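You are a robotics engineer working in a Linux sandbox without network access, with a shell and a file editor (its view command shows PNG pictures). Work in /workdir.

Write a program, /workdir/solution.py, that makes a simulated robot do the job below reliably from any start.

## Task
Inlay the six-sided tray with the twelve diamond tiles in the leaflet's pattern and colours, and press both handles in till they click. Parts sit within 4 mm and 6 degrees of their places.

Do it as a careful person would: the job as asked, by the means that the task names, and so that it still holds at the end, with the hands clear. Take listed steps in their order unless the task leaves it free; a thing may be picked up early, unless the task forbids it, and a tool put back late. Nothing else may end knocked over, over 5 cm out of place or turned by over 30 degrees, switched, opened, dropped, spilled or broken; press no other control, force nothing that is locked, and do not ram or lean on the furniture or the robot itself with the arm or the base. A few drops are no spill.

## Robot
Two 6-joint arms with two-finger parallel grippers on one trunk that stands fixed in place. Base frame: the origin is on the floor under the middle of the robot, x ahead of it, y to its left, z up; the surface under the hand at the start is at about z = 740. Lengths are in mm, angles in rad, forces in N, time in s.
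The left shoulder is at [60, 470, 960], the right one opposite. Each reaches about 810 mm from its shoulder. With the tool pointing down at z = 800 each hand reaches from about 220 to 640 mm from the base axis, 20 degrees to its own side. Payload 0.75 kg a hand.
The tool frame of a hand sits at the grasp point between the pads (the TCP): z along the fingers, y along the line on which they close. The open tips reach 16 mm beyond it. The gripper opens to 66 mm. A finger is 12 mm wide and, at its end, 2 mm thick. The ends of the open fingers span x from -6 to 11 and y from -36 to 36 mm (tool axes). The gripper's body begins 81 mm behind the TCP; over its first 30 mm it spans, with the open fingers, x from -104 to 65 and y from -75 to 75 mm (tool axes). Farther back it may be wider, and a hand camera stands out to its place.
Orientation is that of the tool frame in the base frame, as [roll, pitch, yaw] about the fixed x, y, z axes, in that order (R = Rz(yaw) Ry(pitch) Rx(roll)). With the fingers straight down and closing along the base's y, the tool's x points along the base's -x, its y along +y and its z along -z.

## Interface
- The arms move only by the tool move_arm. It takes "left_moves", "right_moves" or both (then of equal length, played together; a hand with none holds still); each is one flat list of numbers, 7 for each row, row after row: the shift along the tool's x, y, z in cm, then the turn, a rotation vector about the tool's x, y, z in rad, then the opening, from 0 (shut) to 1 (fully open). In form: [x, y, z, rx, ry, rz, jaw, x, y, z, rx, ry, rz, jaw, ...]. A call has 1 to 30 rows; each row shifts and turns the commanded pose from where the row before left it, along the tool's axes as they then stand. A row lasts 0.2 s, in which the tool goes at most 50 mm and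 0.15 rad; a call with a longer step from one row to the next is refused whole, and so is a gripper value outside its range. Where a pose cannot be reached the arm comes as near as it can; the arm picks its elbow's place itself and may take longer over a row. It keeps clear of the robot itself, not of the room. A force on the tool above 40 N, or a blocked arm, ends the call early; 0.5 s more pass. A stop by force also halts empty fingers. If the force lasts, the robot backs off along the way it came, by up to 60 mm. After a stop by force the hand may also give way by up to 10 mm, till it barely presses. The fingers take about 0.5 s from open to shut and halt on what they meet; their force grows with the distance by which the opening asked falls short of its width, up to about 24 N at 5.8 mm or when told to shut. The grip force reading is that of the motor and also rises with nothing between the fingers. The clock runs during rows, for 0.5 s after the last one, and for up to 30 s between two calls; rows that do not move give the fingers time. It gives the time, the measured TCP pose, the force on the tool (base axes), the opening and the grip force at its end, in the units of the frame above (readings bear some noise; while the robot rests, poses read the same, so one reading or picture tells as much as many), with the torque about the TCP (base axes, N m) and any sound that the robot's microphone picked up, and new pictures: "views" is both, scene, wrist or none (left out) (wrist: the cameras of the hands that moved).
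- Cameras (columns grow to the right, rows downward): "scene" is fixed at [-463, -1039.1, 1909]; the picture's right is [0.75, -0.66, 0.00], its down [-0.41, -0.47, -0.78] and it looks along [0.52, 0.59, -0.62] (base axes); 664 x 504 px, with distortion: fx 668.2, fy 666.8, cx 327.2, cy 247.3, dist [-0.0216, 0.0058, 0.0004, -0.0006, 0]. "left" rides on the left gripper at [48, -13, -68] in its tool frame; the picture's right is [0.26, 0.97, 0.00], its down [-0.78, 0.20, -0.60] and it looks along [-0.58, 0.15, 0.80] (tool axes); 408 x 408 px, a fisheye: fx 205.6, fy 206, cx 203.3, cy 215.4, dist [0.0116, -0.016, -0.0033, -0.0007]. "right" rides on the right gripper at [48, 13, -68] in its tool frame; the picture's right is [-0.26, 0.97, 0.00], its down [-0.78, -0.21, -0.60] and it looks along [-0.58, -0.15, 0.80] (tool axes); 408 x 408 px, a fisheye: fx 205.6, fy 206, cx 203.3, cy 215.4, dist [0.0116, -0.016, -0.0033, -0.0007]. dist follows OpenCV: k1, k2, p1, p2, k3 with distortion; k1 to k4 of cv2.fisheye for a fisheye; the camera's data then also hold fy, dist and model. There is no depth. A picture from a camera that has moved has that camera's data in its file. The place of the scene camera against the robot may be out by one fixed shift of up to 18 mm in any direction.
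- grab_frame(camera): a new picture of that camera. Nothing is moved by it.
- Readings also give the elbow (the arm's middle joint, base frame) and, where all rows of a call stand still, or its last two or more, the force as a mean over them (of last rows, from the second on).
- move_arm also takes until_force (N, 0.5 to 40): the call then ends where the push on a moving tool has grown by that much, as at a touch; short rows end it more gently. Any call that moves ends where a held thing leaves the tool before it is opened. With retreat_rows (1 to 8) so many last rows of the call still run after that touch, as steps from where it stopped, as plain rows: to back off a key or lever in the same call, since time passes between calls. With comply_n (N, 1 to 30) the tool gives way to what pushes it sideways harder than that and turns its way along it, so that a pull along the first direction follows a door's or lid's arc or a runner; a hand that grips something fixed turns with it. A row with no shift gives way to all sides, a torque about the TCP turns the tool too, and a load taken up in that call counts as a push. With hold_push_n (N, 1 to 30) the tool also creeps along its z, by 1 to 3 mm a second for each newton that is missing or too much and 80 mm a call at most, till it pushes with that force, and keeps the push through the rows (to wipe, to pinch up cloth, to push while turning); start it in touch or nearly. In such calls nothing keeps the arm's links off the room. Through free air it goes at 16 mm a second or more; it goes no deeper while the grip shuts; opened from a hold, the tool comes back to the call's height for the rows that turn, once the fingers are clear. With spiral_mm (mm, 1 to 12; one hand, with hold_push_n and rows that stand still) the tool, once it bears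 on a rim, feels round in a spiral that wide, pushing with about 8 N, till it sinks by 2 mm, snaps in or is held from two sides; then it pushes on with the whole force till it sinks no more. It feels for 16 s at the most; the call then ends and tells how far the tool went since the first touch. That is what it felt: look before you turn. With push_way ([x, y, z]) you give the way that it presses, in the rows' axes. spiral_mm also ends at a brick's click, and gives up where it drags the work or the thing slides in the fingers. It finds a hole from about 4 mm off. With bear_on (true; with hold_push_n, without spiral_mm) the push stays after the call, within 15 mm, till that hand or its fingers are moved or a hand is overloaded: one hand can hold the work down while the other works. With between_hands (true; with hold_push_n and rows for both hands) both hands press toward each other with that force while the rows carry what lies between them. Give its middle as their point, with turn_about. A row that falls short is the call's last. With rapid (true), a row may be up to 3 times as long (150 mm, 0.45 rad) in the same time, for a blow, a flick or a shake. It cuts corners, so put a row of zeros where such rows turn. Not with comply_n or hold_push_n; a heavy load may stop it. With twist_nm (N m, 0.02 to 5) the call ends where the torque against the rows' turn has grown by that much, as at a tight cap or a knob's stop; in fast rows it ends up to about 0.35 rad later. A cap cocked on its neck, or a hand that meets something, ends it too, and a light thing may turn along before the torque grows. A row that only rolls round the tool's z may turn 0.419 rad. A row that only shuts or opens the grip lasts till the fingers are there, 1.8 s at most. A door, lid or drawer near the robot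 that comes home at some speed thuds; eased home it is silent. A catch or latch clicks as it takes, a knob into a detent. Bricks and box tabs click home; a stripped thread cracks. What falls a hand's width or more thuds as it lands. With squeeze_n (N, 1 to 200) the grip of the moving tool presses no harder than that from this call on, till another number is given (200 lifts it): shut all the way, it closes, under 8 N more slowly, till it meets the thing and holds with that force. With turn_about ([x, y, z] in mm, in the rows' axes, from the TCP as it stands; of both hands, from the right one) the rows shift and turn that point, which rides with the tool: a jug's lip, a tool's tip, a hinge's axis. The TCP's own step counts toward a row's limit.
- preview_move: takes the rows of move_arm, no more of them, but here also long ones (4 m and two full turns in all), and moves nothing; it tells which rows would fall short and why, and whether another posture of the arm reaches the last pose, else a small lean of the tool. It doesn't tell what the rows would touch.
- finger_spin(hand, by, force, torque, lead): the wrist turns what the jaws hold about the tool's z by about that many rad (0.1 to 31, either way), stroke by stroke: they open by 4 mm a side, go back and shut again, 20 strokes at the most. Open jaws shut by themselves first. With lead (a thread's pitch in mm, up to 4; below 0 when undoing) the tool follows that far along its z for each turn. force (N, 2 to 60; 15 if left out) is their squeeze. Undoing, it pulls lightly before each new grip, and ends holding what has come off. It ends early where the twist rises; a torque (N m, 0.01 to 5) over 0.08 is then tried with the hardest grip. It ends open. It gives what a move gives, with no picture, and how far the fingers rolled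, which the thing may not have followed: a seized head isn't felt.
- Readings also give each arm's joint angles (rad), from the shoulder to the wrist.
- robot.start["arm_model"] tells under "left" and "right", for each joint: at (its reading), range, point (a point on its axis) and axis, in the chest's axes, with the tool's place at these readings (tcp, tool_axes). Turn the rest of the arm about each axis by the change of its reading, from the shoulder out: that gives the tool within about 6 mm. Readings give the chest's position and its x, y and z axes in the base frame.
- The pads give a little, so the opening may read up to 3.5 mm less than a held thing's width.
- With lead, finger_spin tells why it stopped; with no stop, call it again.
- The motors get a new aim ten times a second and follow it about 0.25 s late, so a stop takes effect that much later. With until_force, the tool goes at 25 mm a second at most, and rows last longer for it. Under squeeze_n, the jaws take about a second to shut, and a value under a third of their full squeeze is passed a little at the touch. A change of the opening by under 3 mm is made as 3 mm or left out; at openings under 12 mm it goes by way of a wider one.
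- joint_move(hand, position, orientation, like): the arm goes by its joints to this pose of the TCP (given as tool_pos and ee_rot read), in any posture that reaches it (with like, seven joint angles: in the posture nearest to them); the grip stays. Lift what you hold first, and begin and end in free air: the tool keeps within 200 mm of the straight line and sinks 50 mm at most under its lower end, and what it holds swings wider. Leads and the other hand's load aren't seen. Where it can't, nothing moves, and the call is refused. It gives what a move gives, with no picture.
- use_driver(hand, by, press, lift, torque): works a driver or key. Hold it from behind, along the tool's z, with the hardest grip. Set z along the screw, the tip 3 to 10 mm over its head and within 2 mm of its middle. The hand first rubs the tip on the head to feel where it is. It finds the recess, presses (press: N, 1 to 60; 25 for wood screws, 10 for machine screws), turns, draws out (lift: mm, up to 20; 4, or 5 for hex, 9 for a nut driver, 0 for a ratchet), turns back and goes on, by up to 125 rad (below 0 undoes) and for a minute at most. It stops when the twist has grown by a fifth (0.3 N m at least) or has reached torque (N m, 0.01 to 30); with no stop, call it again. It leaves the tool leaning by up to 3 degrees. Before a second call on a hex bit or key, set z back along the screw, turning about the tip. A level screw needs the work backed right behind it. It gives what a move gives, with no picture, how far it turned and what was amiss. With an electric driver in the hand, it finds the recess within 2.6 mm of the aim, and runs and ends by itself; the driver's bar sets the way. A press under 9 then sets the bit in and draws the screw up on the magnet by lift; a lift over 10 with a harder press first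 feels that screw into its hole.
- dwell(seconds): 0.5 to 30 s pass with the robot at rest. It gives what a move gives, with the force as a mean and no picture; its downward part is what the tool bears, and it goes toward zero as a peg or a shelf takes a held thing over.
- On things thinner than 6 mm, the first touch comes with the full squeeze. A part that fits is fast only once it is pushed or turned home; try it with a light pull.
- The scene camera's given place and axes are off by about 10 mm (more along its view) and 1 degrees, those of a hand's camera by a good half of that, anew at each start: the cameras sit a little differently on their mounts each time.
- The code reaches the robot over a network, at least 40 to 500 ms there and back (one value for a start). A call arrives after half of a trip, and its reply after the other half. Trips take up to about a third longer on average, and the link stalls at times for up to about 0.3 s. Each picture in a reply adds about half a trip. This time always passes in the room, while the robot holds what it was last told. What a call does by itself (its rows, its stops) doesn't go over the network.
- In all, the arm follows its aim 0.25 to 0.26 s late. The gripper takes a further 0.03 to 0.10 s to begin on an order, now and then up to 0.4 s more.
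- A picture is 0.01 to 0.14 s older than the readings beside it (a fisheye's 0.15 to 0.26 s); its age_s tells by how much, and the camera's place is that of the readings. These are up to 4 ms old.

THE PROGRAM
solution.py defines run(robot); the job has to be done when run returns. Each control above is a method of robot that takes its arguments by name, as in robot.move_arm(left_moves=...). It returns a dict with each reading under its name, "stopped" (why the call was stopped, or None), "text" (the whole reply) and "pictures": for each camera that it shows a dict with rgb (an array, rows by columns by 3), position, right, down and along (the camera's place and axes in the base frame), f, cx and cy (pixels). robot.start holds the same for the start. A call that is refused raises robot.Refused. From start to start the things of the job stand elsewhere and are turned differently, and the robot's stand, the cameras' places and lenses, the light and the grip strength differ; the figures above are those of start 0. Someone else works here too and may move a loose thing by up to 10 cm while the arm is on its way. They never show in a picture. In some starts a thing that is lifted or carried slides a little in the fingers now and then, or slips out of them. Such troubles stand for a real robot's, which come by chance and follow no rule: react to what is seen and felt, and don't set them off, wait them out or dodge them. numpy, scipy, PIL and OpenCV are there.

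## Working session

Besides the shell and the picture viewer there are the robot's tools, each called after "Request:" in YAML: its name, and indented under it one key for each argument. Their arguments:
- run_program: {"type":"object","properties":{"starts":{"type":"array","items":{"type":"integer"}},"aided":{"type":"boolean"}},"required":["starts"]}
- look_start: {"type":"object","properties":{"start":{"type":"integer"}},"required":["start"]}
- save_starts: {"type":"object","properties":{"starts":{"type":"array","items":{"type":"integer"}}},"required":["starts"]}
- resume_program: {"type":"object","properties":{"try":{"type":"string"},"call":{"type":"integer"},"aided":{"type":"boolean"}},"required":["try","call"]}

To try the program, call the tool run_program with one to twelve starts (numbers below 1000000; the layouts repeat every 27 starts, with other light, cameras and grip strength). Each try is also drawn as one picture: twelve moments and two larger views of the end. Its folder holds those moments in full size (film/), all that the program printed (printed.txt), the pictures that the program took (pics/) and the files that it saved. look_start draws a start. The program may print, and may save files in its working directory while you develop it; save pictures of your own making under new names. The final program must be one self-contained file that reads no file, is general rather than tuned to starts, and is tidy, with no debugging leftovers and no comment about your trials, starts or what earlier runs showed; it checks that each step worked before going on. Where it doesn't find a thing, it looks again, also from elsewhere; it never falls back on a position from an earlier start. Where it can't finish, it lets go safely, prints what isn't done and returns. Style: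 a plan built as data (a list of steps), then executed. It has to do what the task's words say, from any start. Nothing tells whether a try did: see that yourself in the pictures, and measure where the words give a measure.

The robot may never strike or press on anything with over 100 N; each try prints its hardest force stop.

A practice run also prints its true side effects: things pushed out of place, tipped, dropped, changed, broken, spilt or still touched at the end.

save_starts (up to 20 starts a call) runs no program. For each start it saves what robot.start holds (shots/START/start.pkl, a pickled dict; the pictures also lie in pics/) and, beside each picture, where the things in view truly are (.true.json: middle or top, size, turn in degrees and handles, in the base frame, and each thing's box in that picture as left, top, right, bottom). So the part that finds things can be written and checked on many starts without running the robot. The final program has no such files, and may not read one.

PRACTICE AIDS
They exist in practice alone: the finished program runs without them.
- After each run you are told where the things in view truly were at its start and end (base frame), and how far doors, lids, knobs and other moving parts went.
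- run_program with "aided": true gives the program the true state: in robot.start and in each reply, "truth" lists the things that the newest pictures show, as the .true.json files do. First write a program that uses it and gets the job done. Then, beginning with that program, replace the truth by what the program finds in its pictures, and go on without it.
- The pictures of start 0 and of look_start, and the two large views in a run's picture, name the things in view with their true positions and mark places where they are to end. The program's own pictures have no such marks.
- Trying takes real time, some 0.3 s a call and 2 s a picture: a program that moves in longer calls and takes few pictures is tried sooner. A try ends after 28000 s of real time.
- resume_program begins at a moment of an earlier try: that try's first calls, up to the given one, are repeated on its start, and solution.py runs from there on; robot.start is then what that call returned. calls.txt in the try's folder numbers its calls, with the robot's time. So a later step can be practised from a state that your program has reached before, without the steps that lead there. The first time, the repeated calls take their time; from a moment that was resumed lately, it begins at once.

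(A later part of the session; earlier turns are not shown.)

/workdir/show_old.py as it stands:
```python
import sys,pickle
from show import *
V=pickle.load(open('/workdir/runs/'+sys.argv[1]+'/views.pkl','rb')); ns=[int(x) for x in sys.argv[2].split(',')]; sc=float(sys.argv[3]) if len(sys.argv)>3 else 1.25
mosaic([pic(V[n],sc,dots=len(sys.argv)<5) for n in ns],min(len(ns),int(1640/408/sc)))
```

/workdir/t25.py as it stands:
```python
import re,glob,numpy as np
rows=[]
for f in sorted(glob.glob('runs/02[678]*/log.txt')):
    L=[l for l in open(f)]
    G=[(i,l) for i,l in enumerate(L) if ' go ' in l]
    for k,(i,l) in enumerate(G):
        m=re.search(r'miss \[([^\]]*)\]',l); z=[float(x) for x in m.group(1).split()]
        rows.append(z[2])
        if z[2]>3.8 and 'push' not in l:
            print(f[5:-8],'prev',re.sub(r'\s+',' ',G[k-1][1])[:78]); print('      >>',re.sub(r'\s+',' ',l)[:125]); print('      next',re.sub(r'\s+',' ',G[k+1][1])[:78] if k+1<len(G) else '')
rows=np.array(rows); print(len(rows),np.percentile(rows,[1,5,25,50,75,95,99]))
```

```bash
cd /workdir && sed -i "s/if ' go ' in l\]/if re.search(r' go [LR] .*miss',l)]/" t25.py && python t25.py | tail -n +19 | cut -c1-140 | tail -70
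```

```text
027_start15 prev 331 go L (347.7,306.1,777.7 y-55.8 t20.1) miss [-0. 0.5 -0.4] [ 0.4 0.4 -0.1] 
      >> 350 go L (576.3,84.5,809.0 y120.2 t20.4) miss [ 2.2 -1.1 4.1] [-0.5 -0.4 0.2] F [1.4, -1.5, 0.2] 
      next 353 go L (576.2,84.7,801.3 y120.6 t20.1) miss [-0.1 -0.2 -1. ] [-0.2 -0.1 0. ]
027_start15 prev 355 go L (576.2,84.7,790.9 y120.6 t20.1) miss [-0.6 0.6 -5.3] [-0. -0.1 -0.1] 
      >> 358 go L (575.9,84.8,807.5 y120.7 t19.9) miss [ 2.1 -1.3 5.9] [-0.3 -0.8 -0. ] F [1.3, -1.7, -1.9] 
      next 361 go L (575.9,84.7,801.4 y120.6 t20.0) miss [ 1.2 -0.9 0.9] [-0.3 -0.3 -0.1]
027_start15 prev 1185 go L (491.3,202.6,876.8 y90.6 t5.0) miss [ 0.3 0.6 -0.1] [ 0.3 -0.1 0.1] 
      >> 1197 go R (626.4,-186.4,785.6 y-147.4 t27.0) miss [1.5 0.7 3.9] [ 0.4 -0.4 -0.1] F [-4.3, -1.6, 1.5] 
      next 1198 go R (625.2,-184.9,777.9 y-147.4 t27.0) miss [-0.3 -0.4 0.8] [ 0. 0. -0.3
027_start21 prev 974 go R (532.1,-13.8,784.6 y179.3 t34.6) miss [0.7 2.5 3.5] [ 0.5 -0.5 0.3] F
      >> 978 go R (532.1,-19.6,784.6 y179.3 t34.6) miss [ 2.1 -1.6 4.6] [-0.1 -0.3 -0.2] F [3.4, 6.8, -0.6] 
      next 980 go R (532.1,-19.6,784.6 y179.3 t34.6) miss [ 2. -0.8 4.8] [-0.1 -0.4 -0.2]
027_start21 prev 1157 go L (537.8,7.2,792.4 y120.1 t30.0) miss [ 0.1 -0.3 -0. ] [-0.1 -0. 0. ] 
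      >> 1175 go L (486.6,82.9,785.3 y59.6 t4.7) miss [ 3.2 -1. 5. ] [-0.5 -0.6 0.2] F [-3.5, 3.7, 1.0] 
      next 1180 go L (480.8,86.4,785.3 y59.6 t4.7) miss [-0.2 0.1 2.1] [-0.2 -0.3 0. ] F 
027_start21 prev 1213 go R (463.9,-320.0,776.4 y58.1 t35.3) miss [ 0.9 0. -0.2] [ 0.2 -0.1 0.2]
      >> 1230 go R (494.2,66.1,807.9 y-119.8 t35.5) miss [2. 1.2 4.1] [ 0.6 -0.2 0.1] F [0.5, 1.0, 1.3] 
      next 1234 go R (494.0,65.6,799.9 y-120.4 t35.5) miss [-0.4 -1.7 -2.2] [-0.1 -0. 0.1
027_start21 prev 1373 go R (438.7,50.6,808.2 y-179.7 t34.5) miss [2.1 0.7 3.4] [ 0.4 -0.6 0.2] 
      >> 1376 go R (438.8,50.4,800.3 y-179.9 t34.4) miss [0.9 2.3 6.3] [ 0.5 -0.2 0.3] F [2.2, 3.1, 1.0] 
      next 1378 go R (438.8,50.4,790.2 y-179.9 t34.4) miss [-0.1 -1.3 -3.4] [-0.4 -0.1 -0
027_start21 prev 1492 go R (441.2,4.8,785.8 y-120.1 t14.8) miss [-0.9 3. 2.5] [ 0.5 -0.4 0. ] F
      >> 1495 go R (436.2,7.7,785.8 y-120.1 t14.8) miss [-0.9 2.8 5.3] [ 0.5 -0.1 0. ] F [2.3, 2.8, -1.4] 
      next 1497 go R (436.2,7.7,785.8 y-120.1 t14.8) miss [2. 0.4 3.8] [ 0.5 -0.3 -0.2] F
027_start21 prev 1571 go R (473.5,-10.8,785.6 y-121.2 t14.8) miss [-1.4 1. -0.7] [0.1 0.1 0.1] 
      >> 1573 go R (472.3,-10.3,786.3 y-121.3 t14.8) miss [2. 2.1 5.8] [ 0.4 -0.3 0.2] F [4.1, 3.8, -0.9] 
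      next 1596 go L (452.3,17.9,785.9 y179.7 t14.5) miss [ 1.9 -0. 4.6] [ 0. -0.3 0.3] F
027_start21 prev 1573 go R (472.3,-10.3,786.3 y-121.3 t14.8) miss [2. 2.1 5.8] [ 0.4 -0.3 0.2] 
      >> 1596 go L (452.3,17.9,785.9 y179.7 t14.5) miss [ 1.9 -0. 4.6] [ 0. -0.3 0.3] F [0.7, -0.5, 1.5] 
      next 1599 go L (452.3,23.3,785.9 y179.7 t14.5) miss [2.5 0.3 5.4] [-0.2 -0.1 0.4] F
027_start21 prev 1596 go L (452.3,17.9,785.9 y179.7 t14.5) miss [ 1.9 -0. 4.6] [ 0. -0.3 0.3] F
      >> 1599 go L (452.3,23.3,785.9 y179.7 t14.5) miss [2.5 0.3 5.4] [-0.2 -0.1 0.4] F [4.2, -5.5, -0.2] 
      next 1601 go L (452.3,23.3,785.9 y179.7 t14.5) miss [-0.9 -1.8 1.5] [-0.2 -0.3 -0.2
027_start4 prev 1232 go L (581.9,38.6,793.8 y120.1 t35.9) miss [0.2 0.5 0.2] [ 0.3 0. -0. ] F 
      >> 1487 go L (549.7,19.8,786.1 y126.1 t25.0) miss [ 4.4 -1.4 5.6] [-0.4 -0.8 0.2] F [-5.3, 3.5, 1.1] 
      next 1491 go L (555.1,23.8,786.1 y126.1 t25.0) miss [2. 0.8 2.9] [-0. -0.2 0.3] F [
027_start7 prev 679 go L (426.8,87.0,785.6 y-120.4 t0.1) miss [-1.1 0.6 -0.1] [0.2 0.4 0. ] F 
      >> 681 go L (425.4,87.9,785.7 y-120.4 t0.4) miss [ 1. -0.5 5.5] [-0.2 -0.2 0.2] F [3.0, -3.8, -0.4] 
      next 700 go L (421.9,151.6,785.7 y120.9 t0.3) miss [0.8 0. 0.7] [ 0.1 0.2 -0.1] F [
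028_start12 prev 472 go L (514.6,28.0,786.4 y106.1 t23.9) miss [-0.3 -1.1 0.4] [-0.1 -0.2 0.1] 
      >> 474 go L (512.3,30.6,786.1 y106.1 t23.8) miss [-0.6 -0.5 4.9] [-0. 0. -0.1] F [3.6, -2.9, 0.5] 
      next 493 go L (453.3,473.0,786.1 y-70.0 t4.7) miss [-1.4 0.6 -0.9] [ 0.2 -0. 0.1] F
028_start14 prev 333 go R (572.0,-31.4,808.1 y-118.6 t29.9) miss [-0. 1.3 1.3] [ 0.3 -0. -0. ] 
      >> 336 go R (572.0,-31.9,799.7 y-118.4 t30.6) miss [2.6 0.7 6.1] [ 0.5 -0.7 -0. ] F [-5.2, -4.1, 0.3] 
      next 338 go R (572.0,-31.9,791.1 y-118.4 t30.6) miss [-0.5 0.3 -2.2] [ 0. -0. -0.2]
028_start4 prev 847 go L (341.5,269.2,777.2 y122.6 t30.0) miss [0.1 0.5 0.1] [-0.2 0.2 0. ] F 
      >> 866 go L (560.1,39.9,811.1 y120.1 t33.5) miss [ 4. -0.1 9.4] [-1. -0.7 0.1] F [1.6, -1.0, -1.2] 
      next 868 go L (560.0,39.8,803.3 y120.3 t33.3) miss [-0.7 -1. -2. ] [-0.3 0.1 0.1] F
028_start4 prev 1252 go L (337.6,248.8,777.9 y90.7 t15.5) miss [-0.2 0. -0.3] [-0.1 0.1 0. ] F
      >> 1265 go L (515.8,54.6,809.6 y0.9 t15.0) miss [ 0.5 -3. 6.7] [-0.4 -0.5 -0.3] F [0.9, -1.2, 1.3] 
      next 1268 go L (515.4,54.5,801.2 y1.0 t15.3) miss [ 0.1 -0.4 1.1] [-0.1 -0.2 -0.2] 
028_start4 prev 1366 go L (470.0,86.9,786.2 y-118.5 t2.9) miss [ 0. 0.4 -0.8] [ 0.1 -0. -0.2] 
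      >> 1371 go L (462.8,90.9,786.2 y-118.5 t2.9) miss [-0.6 -0.5 6. ] [-0.1 -0.2 -0.2] F [5.5, -3.9, -2.1] 
      next 1373 go L (462.8,90.9,786.2 y-118.5 t2.9) miss [ 0.1 -1. 6. ] [-0.2 -0.3 -0.1]
028_start4 prev 2388 go L (436.3,68.8,787.5 y-179.6 t7.4) miss [-0.5 1.4 -0.9] [ 0.1 -0.1 0.1]
      >> 2391 go L (436.2,76.1,787.5 y-179.6 t7.4) miss [-0. 0.4 4.1] [-0.2 -0.2 0.5] F [2.8, -4.1, -1.1] 
      next 2393 go L (436.2,76.1,787.5 y-179.6 t7.4) miss [-0.4 -0.5 3.8] [-0.1 -0.1 0.1]
028_start4 prev 2673 go L (517.6,35.4,785.6 y165.4 t24.3) miss [1.1 1.7 1.2] [ 0.2 -0.1 0.2] F
      >> 2675 go L (516.5,36.7,784.4 y165.3 t24.3) miss [1.7 1.1 3.9] [-0. -0.3 0.2] F [0.3, -2.0, -0.1] 
      next 2697 go L (343.6,250.5,784.9 y15.6 t21.5) miss [-0.9 0. -1.1] [-0.1 0.4 -0. ] 
028_start4 prev 2720 go L (522.7,54.0,809.2 y179.3 t14.7) miss [ 0.5 -0.7 0.5] [-0. -0.3 0.2] 
      >> 2731 go L (516.5,54.3,800.3 y-179.8 t21.3) miss [ 0.3 -0.5 3.9] [-0.5 -0.6 -0. ] F [4.7, -4.5, -2.2] 
      next 2733 go L (516.5,54.3,791.3 y-179.8 t21.3) miss [ 0.2 -0. -1.6] [-0.1 -0.2 0.1
028_start4 prev 2761 go L (324.7,-69.7,771.4 y102.7 t24.0) miss [-0.9 0.8 -2.7] [0.1 0.1 0.1] 
      >> 2777 go L (473.3,168.1,843.1 y-169.0 t70.4) miss [2.1 0. 4.2] [-0.8 -0.4 0.1] F [1.3, 0.8, 0.3] 
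      next 2781 go L (473.3,168.0,833.1 y-169.0 t70.3) miss [ 0.8 -0. 1.2] [-0.6 -0.2 -0.
028_start8 prev 468 go L (326.2,332.0,777.6 y-78.6 t20.4) miss [-0.1 0.1 -0.7] [0. 0. 0.2] F [
      >> 485 go L (561.8,72.8,809.7 y118.8 t20.7) miss [ 1.1 -1.8 6.2] [-0.5 -0.6 -0.1] F [1.8, -2.3, 0.0] 
      next 487 go L (561.6,72.9,801.9 y119.0 t20.7) miss [ 0.7 -0.6 -1.1] [-0.5 -0.2 0.1]
1615 [-8.4  -4.33 -1.   -0.1   0.8   3.33  5.6 ]
```

```bash
cd /workdir && python show_old.py 028_start4 147,148,149 1.3; grep -n "class Tile" -A62 src/f_find.py; grep -n "class Thing" -A60 src/f_find.py
```

```text
134:class Tile(Thing):
135-    POINTS, RADII = at_height(np.vstack([ring_of(TILE_CORNERS, 14), grid_in(TILE_CORNERS, 8)]), -TILE_THICK), 0.0
136-    INSIDE = at_height(np.vstack([ring_of(TILE_CORNERS * 0.85, 6), ring_of(TILE_CORNERS * 0.45, 2)]), 0)
137-    OUTSIDE = at_height(ring_of(TILE_CORNERS * 1.22, 8), -3)
138-    LYING, SEEDS = raised(np.eye(4), TILE_THICK), (12, 0.3, 55)
139-    LEAST_MET, LEAST_SHARE, SURE_SHARE = 34, 0.76, 0.85
140-    SLIP = (6, 1, 5, 3, 14, 3)              # how it may shift and turn in the fingers, in tool axes
141-    GRIPS = [Grip(grip_pose(tool_axes(heading * DEG, lean * DEG), along * rot_z(heading * DEG)[:, 0], -UP, 5.5 + abs(lean) / 30),
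142-                  TILE_WIDTH, opening, 0.3 * (lean / 30) ** 2 + 0.1 * (lean < 0) + abs(along) / 20 + (60 - opening) / 20)
143-             for heading in (30, -30, 150, 210) for lean in range(-20, 36, 5) for along in (0, 8, -8) for opening in (60, 54)]
144-
145-    def __str__(self):
146-        return f"{self.stuff} tile"
147-
148-    def parts(self):
149-        return [apply(self.T, np.vstack([at_height(TILE_CORNERS, z) for z in (0, -TILE_THICK)]))]
150-
151-    def faces(self):
152-        return np.split(self.parts()[0], 2)
153-
154-    def solids(self):
155-        return [placed(TILE_SOLID, self.T)]
156-
157-    def match(self, views, poses):
158-        return (agreement(views, self.stuff, carried(poses, self.INSIDE))
159-                - agreement(views, self.stuff, carried(poses, self.OUTSIDE))) / (2 * len(views))
160-
161-    def judge(self, view, edges, inner, outer):
162-        """Takes a step for the tile's edge if what lies inside it is like the face farther in."""
163-        face = view.project(edges[:, POINT] - 5 * edges[:, OUT])[:, None]
164-        gap = np.log(view.sample(inner) + 12) - np.log(view.sample(face) + 12)
165-        light = gap.mean(2)
166-        unlike = (light / 0.3) ** 2 + ((gap - light[..., None]) ** 2).sum(2) / 0.14 ** 2
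167-        return np.exp(-0.5 * unlike * view.sees(face)) * (0.75 + 0.25 * view.sample(inner, view.evidence(self.stuff)))
168-
169-    def fit(self, views, T, info, reaches=(6, 4, 2.5, 2), solids=()):
170-        return fit_edges(views, TILE_EDGES, T, info, reaches, solids, self.judge)
171-
172-    def guesses(self, views, place, relief):
173-        """Poses near a place that suit the colours in the views: lying flat first, then leaning."""
174-        def rate(poses):
175-            return self.match(views, poses)
176-        flat = [pose(place, rot_z(yaw * DEG)) for yaw in range(0, 180, 15)]
177-        yield search(rate, flat, (9, 9, 0, 0, 0, 10), 200, 8, self.rests(relief))[0]
178-        for way in range(0, 360, 60):
179-            tilt = rot(25 * DEG * rot_z(way * DEG)[0])
180-            leaning = [pose(place, tilt @ T[:3, :3]) for T in flat]
181-            yield search(rate, leaning, (8, 8, 0, 6, 6, 10), 200, 8, self.rests(relief))[0]
182-
183-
184-def handle_grips():
185-    grips = []
186-    for turn, lean, back in itertools.product(range(-130, 131, 10), range(-20, 41, 10), (0, math.pi)):
187-        R = rot_x(turn * DEG) @ tool_axes(back, lean * DEG)
188-        for depth, x in itertools.product((3.5, 5.5, 10.0), (0, 20, -20)):
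189-            shallow = max(0.0, 6 - depth + TIP_HALF * math.sin(abs(lean) * DEG))
190-            if shallow < 4 and (x == 0 or depth == 5.5):
191-                grips.append(Grip(grip_pose(R, np.array([x, 0, 0]), rot_x(turn * DEG) @ -UP, depth), 12.0, 24,
192-                                  0.3 * (lean / 30) ** 2 + 0.1 * shallow + abs(x) / 50, abs(turn) >= 40 and x == 0))
193-    for turn, side, x, back in itertools.product(range(30, 181, 10), (1, -1), (HOLE_X, -HOLE_X), (1, -1)):
194-        R = rot_x(side * turn * DEG) @ tool_axes(back * math.pi / 2, 0)
195-        across = rot_x(side * math.pi / 2) @ -UP
196-        if 60 <= turn <= 120:
99:class Thing:
100-    """A loose part. One that lies in the tray keeps its pose in the tray's frame."""
101-
102-    def __init__(self, rig, stuff, T):
103-        self.rig, self.stuff, self.home, self.in_tray = rig, stuff, None, False
104-        self.T, self.moves, self.shoves = T, 0, 0
105-
106-    @property
107-    def T(self):
108-        return self.rig.tray @ self.kept if self.in_tray else self.kept
109-
110-    @T.setter
111-    def T(self, T):
112-        local = inv(self.rig.tray) @ T
113-        self.in_tray = np.linalg.norm(local[:2, 3]) < LUG_OUT
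114-        self.kept = local if self.in_tray else T
115-
116-    @property
117-    def place(self):
118-        return self.T[:3, 3]
119-
120-    def trusts(self, fit):
121-        return fit.share >= self.LEAST_SHARE and fit.met >= self.LEAST_MET
122-
123-    def shows(self, view, T):
124-        """Whether the view has the thing's colour at this pose."""
125-        return agreement([view], self.stuff, apply(T, self.INSIDE)[None])[0] > -0.3
126-
127-    def on_table(self):
128-        return (apply(self.T, self.POINTS)[:, 2] - self.RADII).min() < (TABLE_TOP + BOARD_TOP) / 2
129-
130-    def rests(self, relief):
131-        return lambda poses: relief.rested(poses, self.POINTS, self.RADII)
132-
133-
134-class Tile(Thing):
135-    POINTS, RADII = at_height(np.vstack([ring_of(TILE_CORNERS, 14), grid_in(TILE_CORNERS, 8)]), -TILE_THICK), 0.0
136-    INSIDE = at_height(np.vstack([ring_of(TILE_CORNERS * 0.85, 6), ring_of(TILE_CORNERS * 0.45, 2)]), 0)
137-    OUTSIDE = at_height(ring_of(TILE_CORNERS * 1.22, 8), -3)
138-    LYING, SEEDS = raised(np.eye(4), TILE_THICK), (12, 0.3, 55)
139-    LEAST_MET, LEAST_SHARE, SURE_SHARE = 34, 0.76, 0.85
140-    SLIP = (6, 1, 5, 3, 14, 3)              # how it may shift and turn in the fingers, in tool axes
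141-    GRIPS = [Grip(grip_pose(tool_axes(heading * DEG, lean * DEG), along * rot_z(heading * DEG)[:, 0], -UP, 5.5 + abs(lean) / 30),
142-                  TILE_WIDTH, opening, 0.3 * (lean / 30) ** 2 + 0.1 * (lean < 0) + abs(along) / 20 + (60 - opening) / 20)
143-             for heading in (30, -30, 150, 210) for lean in range(-20, 36, 5) for along in (0, 8, -8) for opening in (60, 54)]
144-
145-    def __str__(self):
146-        return f"{self.stuff} tile"
147-
148-    def parts(self):
149-        return [apply(self.T, np.vstack([at_height(TILE_CORNERS, z) for z in (0, -TILE_THICK)]))]
150-
151-    def faces(self):
152-        return np.split(self.parts()[0], 2)
153-
154-    def solids(self):
155-        return [placed(TILE_SOLID, self.T)]
156-
157-    def match(self, views, poses):
158-        return (agreement(views, self.stuff, carried(poses, self.INSIDE))
159-                - agreement(views, self.stuff, carried(poses, self.OUTSIDE))) / (2 * len(views))
```

View /workdir/v/m.png

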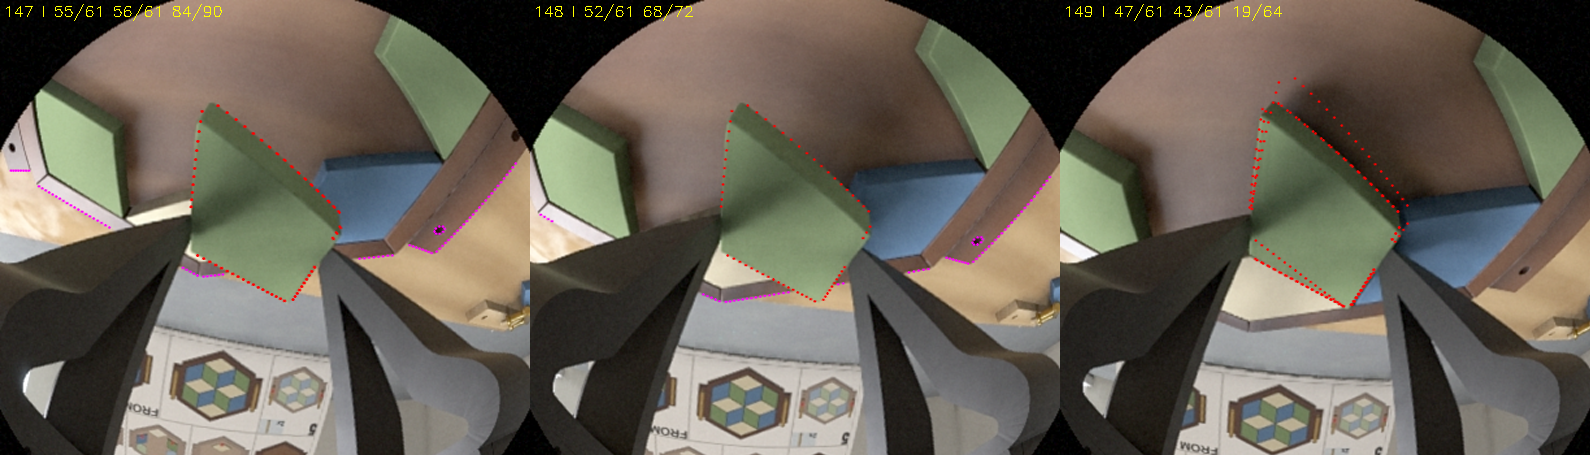

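```bash
cd /workdir && echo 12;  awk '$1>=255 && $1<=298' runs/028_start12/log.txt | cut -c1-200 | grep -v set_jaw | tail -12; echo 17; awk '$1>=440 && $1<=483' runs/028_start17/log.txt | cut -c1-200 | grep -v set_jaw | tail -8; echo 4;  awk '$1>=880 && $1<=914' runs/028_start4/log.txt | cut -c1-200 | grep -v set_jaw | tail -8; echo 14;  awk '$1>=480 && $1<=533' runs/028_start14/log.txt | cut -c1-200 | grep -v set_jaw | tail -18;  echo 12;  awk '$1>=540 && $1<=585' runs/028_start12/log.txt | cut -c1-200 | grep -v set_jaw | tail -18
```

```text
12
275    > pick  <1.77 green(526.7,313.3,767.0 y92.3 t0.0) L w48/60 c0.41 tool-tilt35 ->(541.8,8.7,783.0 y30.6 t0.0)>
282      refind view47 green(526.4,314.3,766.9 y92.6 t0.1) True (72, 72) [-0.3  1.  -0.1] [0.  0.1 0.3]
285      refind view48 green(526.3,313.9,767.3 y92.3 t0.5) True (72, 72) [-0.1 -0.4  0.4] [-0.2  0.3 -0.3]
287      go L (522.1,305.8,784.7 y-117.9 t34.6) miss [-1.2  1.4 -1.7] [0.4 0.3 0.2] F [-2.1, 0.5, 1.1]
288      go L (522.1,305.8,776.7 y-117.9 t34.6) miss [-0.6  0.9 -0.4] [0.2 0.1 0.4] F [-2.1, 1.5, 1.7]
292    < pick  = True 
292   < fetch  = <1.77 green(526.3,313.9,767.3 y92.3 t0.5) L w48/60 c0.41 tool-tilt35 ->(541.8,8.7,783.0 y30.6 t0.0)> 
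292 ROOM 2.4 [-1.   1.8]
297    grip view49 shift(tool) [ 4.3 -1.9  1.2] turn [  3.3 -10.6  -3.1] [(43, 51), (45, 59), (43, 60), (43, 59), (12, 57), (46, 60), (43, 59), (32, 57), (42, 62), (20, 59), (43, 59), (41, 62), (43, 5
297    tray view49 109 114 [0.4 0.7 0.1] [0.   0.07 0.22]
297  ! set_tile Trouble("a pose is beyond the left arm's reach")
297 ! lay_tile Trouble("a pose is beyond the left arm's reach")
17
469      go R (437.3,-313.4,785.6 y-65.1 t15.2) miss [-0.9 -0.2 -0.7] [-0.   0.3 -0. ] F [1.4, -0.9, 0.9]
471      go R (437.3,-313.4,777.6 y-65.1 t15.2) miss [-0.4 -0.4  0.2] [-0.1  0.2 -0.2] F [-0.7, 0.7, 0.3]
475    < pick  = True 
475   < fetch  = <0.53 green(435.5,-309.6,766.8 y85.0 t0.4) R w48/60 c0.07 tool-tilt15 ->(451.5,-4.2,783.0 y30.1 t0.0)> 
475 ROOM 1.5 [ 0.5 -1. ]
482    grip view71 shift(tool) [-0.  -0.3 -1.1] turn [ 0.4  0.4 -0.1] [(54, 57)] w 46.8
482  ! set_tile Trouble('the tray cannot be made out')
482 ! lay_tile Trouble('the tray cannot be made out')
4
902      go L (523.8,263.1,785.7 y-59.7 t0.3) miss [ 0.  -0.4 -0.2] [ 0.1  0.1 -0.1] F [-0.5, -0.9, 1.4]
903      go L (523.8,263.1,777.7 y-59.7 t0.3) miss [-1.4  0.9 -1.2] [0.3 0.4 0. ] F [-1.3, 0.5, 0.4]
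908    < pick  = True 
908   < fetch  = <0.29 green(523.7,263.1,767.2 y90.3 t0.3) L w48/60 c0.00 tool-tilt0 ->(437.4,104.3,783.0 y30.6 t0.0)> 
908 ROOM 1.0 [ 1.  -0.5]
913    grip view120 shift(tool) [-1.1 -0.3 -0.1] turn [1.5 0.  0.4] [(53, 57)] w 46.7
913  ! set_tile Trouble('the tray cannot be made out')
913 ! lay_tile Trouble('the tray cannot be made out')
14
510    tray view76 91 103 [-0.  -0.3  0.3] [-0.07  0.03  0.05]
512    go R (571.3,-31.1,806.9 y-119.2 t35.2) miss [-0.1 -2.  -4.2] [-0.   0.3 -0.1] F [-0.2, 0.2, 1.1]
513    grip view77 shift(tool) [-0.4  0.2  0.6] turn [ 1.3 -0.6 -1. ] [(47, 55)] w 46.6
513    tray view77 55 61 [-0.1  0.  -0.2] [-0.02  0.    0.02]
515    go R (571.4,-31.8,799.3 y-120.3 t34.6) miss [-0.4 -0.4 -0.7] [-0.   0.1 -0.1] F [-5.5, -4.5, 1.3]
517    go R (571.4,-31.8,791.2 y-120.3 t34.6) miss [ 0.   0.4 -0.3] [0.2 0.1 0. ] F [-0.1, 0.4, 2.4]
518    grip view78 shift(tool) [ 0.5 -0.2 -0.7] turn [-1.1  0.4  0.5] [(52, 56)] w 46.6
518    tray view78 48 54 [ 0.2 -0.2  0.4] [-0.04  0.   -0.  ]
518 SINK 3.8 of 3.7 [-0.2 -1. ] [0.2 1.1 0.2]
520    go R (573.1,-30.9,791.8 y-119.8 t35.0) miss [0.6 0.5 1.3] [ 0.1 -0.2  0.3] F [4.1, 5.1, -1.6] push [2. 0. 0.]
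522    go R (573.1,-30.9,792.9 y-119.8 t35.0) miss [-3.3  1.1 -1.6] [-0.2  0.3  0.5] F [0.5, 0.2, -1.3] push [2. 1. 0.]
524    go R (573.1,-30.9,790.9 y-119.8 t35.0) miss [-5.7  2.9 -3.7] [-0.3  0.6  0.5] F [-0.3, 0.2, 4.3] push [ 2. -1.  0.]
525    go R (578.8,-33.8,794.6 y-120.1 t35.6) miss [ 0.  -0.2 -0.2] [-0.1 -0.1  0.2] F [-1.1, -0.9, -0.4]
532    tray view79 149 152 [ 1.4  0.  -0.1] [-0.05 -0.14 -0.21]
532    refind view79 cream(576.0,-26.0,779.5 y94.5 t8.0) True (62, 72) [-2.  -3.4  4.5] [-3.9 -6.9  4.1]
532  < relay  = <0.70 cream(576.0,-26.0,779.5 y94.5 t8.0) R w48/60 c0.30 tool-tilt31 ->(535.0,-243.1,767.0 y0.6 t0.0)> 
532 ! lay_tile Trouble('the tile does not lie flat in its slot')
532 > find_tray  L
12
556    go L (578.6,87.6,800.1 y-59.4 t20.5) miss [1.1 0.3 0.9] [-0.1 -0.4  0.3] F [-2.1, 1.1, 0.9]
558    go L (578.6,87.6,791.3 y-59.4 t20.5) miss [2.  0.5 2.7] [ 0.2 -0.3  0. ] F [0.9, -2.1, 0.9]
559    grip view84 shift(tool) [-0.  -0.  -0.1] turn [ 0.   0.4 -0.1] [(56, 58)] w 46.7
559    tray view84 101 109 [-0.5  0.1  0. ] [-0.01  0.03  0.01]
559 SINK 7.5 of 4.2 [-1.7 -0.5] [-0.6  0.1  0.1]
561    go L (580.0,87.2,794.5 y-59.5 t20.1) miss [-2.3  0.1 -1.5] [ 0.5  0.3 -0.1] F [-6.1, 2.7, 2.7] push [2. 0. 0.]
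563    go L (580.0,87.2,791.6 y-59.5 t20.1) miss [-7.7 -3.9 -5.4] [ 0.7  1.  -0.7] F [3.3, -2.3, 8.1] push [2. 1. 0.]
565    go L (580.0,87.2,791.1 y-59.5 t20.1) miss [-9.7 -5.9 -5.8] [ 0.8  1.2 -1. ] F [5.2, -1.1, 7.2] push [ 2. -1.  0.]
567    go L (589.7,93.1,797.0 y-58.8 t21.4) miss [-0.   1.2 -0.6] [ 0.3  0.  -0. ] F [2.2, -2.1, 0.9]
572    tray view85 253 276 [ 0.8  0.2 -0.3] [-0.02 -0.05 -0.07]
572    refind view85 cream(583.2,82.1,775.0 y-89.4 t0.0) False (17, 72) [0. 0. 0.] [0. 0. 0.]
572   > study  cream(583.2,82.1,775.0 y-89.4 t0.0) [583.2, 82.1, 775.0]
581     tray view86 136 171 [-0.4 -1.  -0.2] [-0.03  0.01 -0.03]
584    < locate  = fit(591.9,87.3,788.3 y91.5 t0.6) 72/72 
584   < study  = True 
584  < relay  = <0.61 cream(591.9,87.3,788.3 y91.5 t0.6) L w48/60 c0.21 tool-tilt25 ->(513.9,461.3,767.0 y60.6 t0.0)> 
584 ! lay_tile Trouble('the tile does not lie flat in its slot')
584 > find_tray  L
```

```bash
cd /workdir && python show_old.py 028_start4 120 1.5; grep -n "TRAY_EDGES" -B22 -A3 src/c_shapes.py | sed -n 1,70p; grep -n "def fit_tray" -A22 src/f_find.py
```

```text
91-    edges = []
92-    outer = [side for side in outline_sides(hexagon(RIM_OUT), RIM_TOP) if abs(side[2][1]) < 0.9]
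93-    for s in (1, -1):
94-        lug = rectangle(-LUG_HALF, LUG_HALF, s * RIM_OUT, s * LUG_OUT)
95-        outer += [side for side in outline_sides(lug, LUG_TOP) if side[2][1] * s > -0.5]
96-        for x in (-HOLE_X, HOLE_X):
97-            a = np.arange(8) * 45 * DEG
98-            ring = np.c_[np.cos(a), np.sin(a), 0 * a]
99-            edges.append(np.c_[[x, s * HOLE_Y, LUG_TOP] + HOLE_RADIUS * ring, np.cross(UP, ring), ring,
100-                               np.tile([0, 0, 0, 0, 1, 0], (8, 1))])
101-    for a, b, n in outer:
102-        edges += [edge(a, b, n, n, -1, 1), edge(a, b, n, n, 1, -1)]
103-    return edge_table(edges + [edge(a, b, -n, -n, 1, -1) for a, b, n in outline_sides(hexagon(RIM_IN), RIM_TOP)])
104-
105-
106-def tray_solids():
107-    outer, inner = hexagon(RIM_OUT), hexagon(RIM_IN)
108-    walls = [np.array([inner[k - 1], outer[k - 1], outer[k], inner[k]]) for k in range(6)]
109-    lugs = [rectangle(-LUG_HALF, LUG_HALF, s * RIM_OUT, s * LUG_OUT) for s in (1, -1)]
110-    return [prism(wall, 0, RIM_TOP) for wall in walls + lugs]
111-
112-
113:TRAY_EDGES, TRAY_SOLIDS = tray_edges(), tray_solids()
114-TILE_EDGES = edge_table([edge(a, b, n, n, trim=4) for a, b, n in outline_sides(TILE_CORNERS, 0)])
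115-TILE_SOLID = prism(TILE_CORNERS, -TILE_THICK, 0)          # a tile's frame lies in its top face
116-TILE_HALO = prism(TILE_CORNERS * 1.25, -TILE_THICK, 2)    # within this the rim's inner edge cannot be told
58:def fit_tray(rig, view, solids, starts=None):
59-    """Fits the tray in a view, from as many starts as the doubt about it calls for."""
60-    tray, doubt = rig.tray, rig.sighting(view)[1]
61-    wide = math.sqrt(doubt[0, 0] + doubt[1, 1])
62-    pixels = 3 * wide * view.focal[0] / np.linalg.norm(view.T[:3, 3] - tray[:3, 3])
63-    reaches = [r for r in (10, 6) if r < 1.6 * pixels] + [4, 2.5, 2]
64-    starts = starts or [tray] + [shifted(tray, wide * rot_z(k * 60 * DEG)[0]) for k in range(6) if wide > 4]
65-
66-    def hiding(T):
67-        return [placed(solid, T) for solid in TRAY_SOLIDS] + [placed(solid, T @ inv(tray)) for solid in solids]
68-    return max((fit_edges([view], TRAY_EDGES, tray, np.linalg.inv(doubt), reaches, hiding, start=start)
69-                for start in starts), key=lambda fit: fit.met)
70-
71-
72-def read_leaflet(views, board):
73-    """The leaflet's pose, the colour that it gives the tiles of each lie, and how well that matches."""
74-    spots = at_height(np.vstack([ring_of(TILE_CORNERS * 0.6, 1), [[0, 0]]]), 0)
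75-    points = [drawn(np.vstack([apply(slot_pose(slot), spots) for slot in SLOTS if lie_of(slot) == lie])) for lie in LIES]
76-    schemes = list(itertools.permutations(COLOURS))
77-
78-    def rate_schemes(poses):
79-        shown = {colour: [agreement(views, colour, carried(poses, p)) for p in points] for colour in ("blue", "green")}
80-        return np.array([sum(3 * shown[colour][scheme.index(colour)] - sum(shown[colour]) for colour in shown)
```

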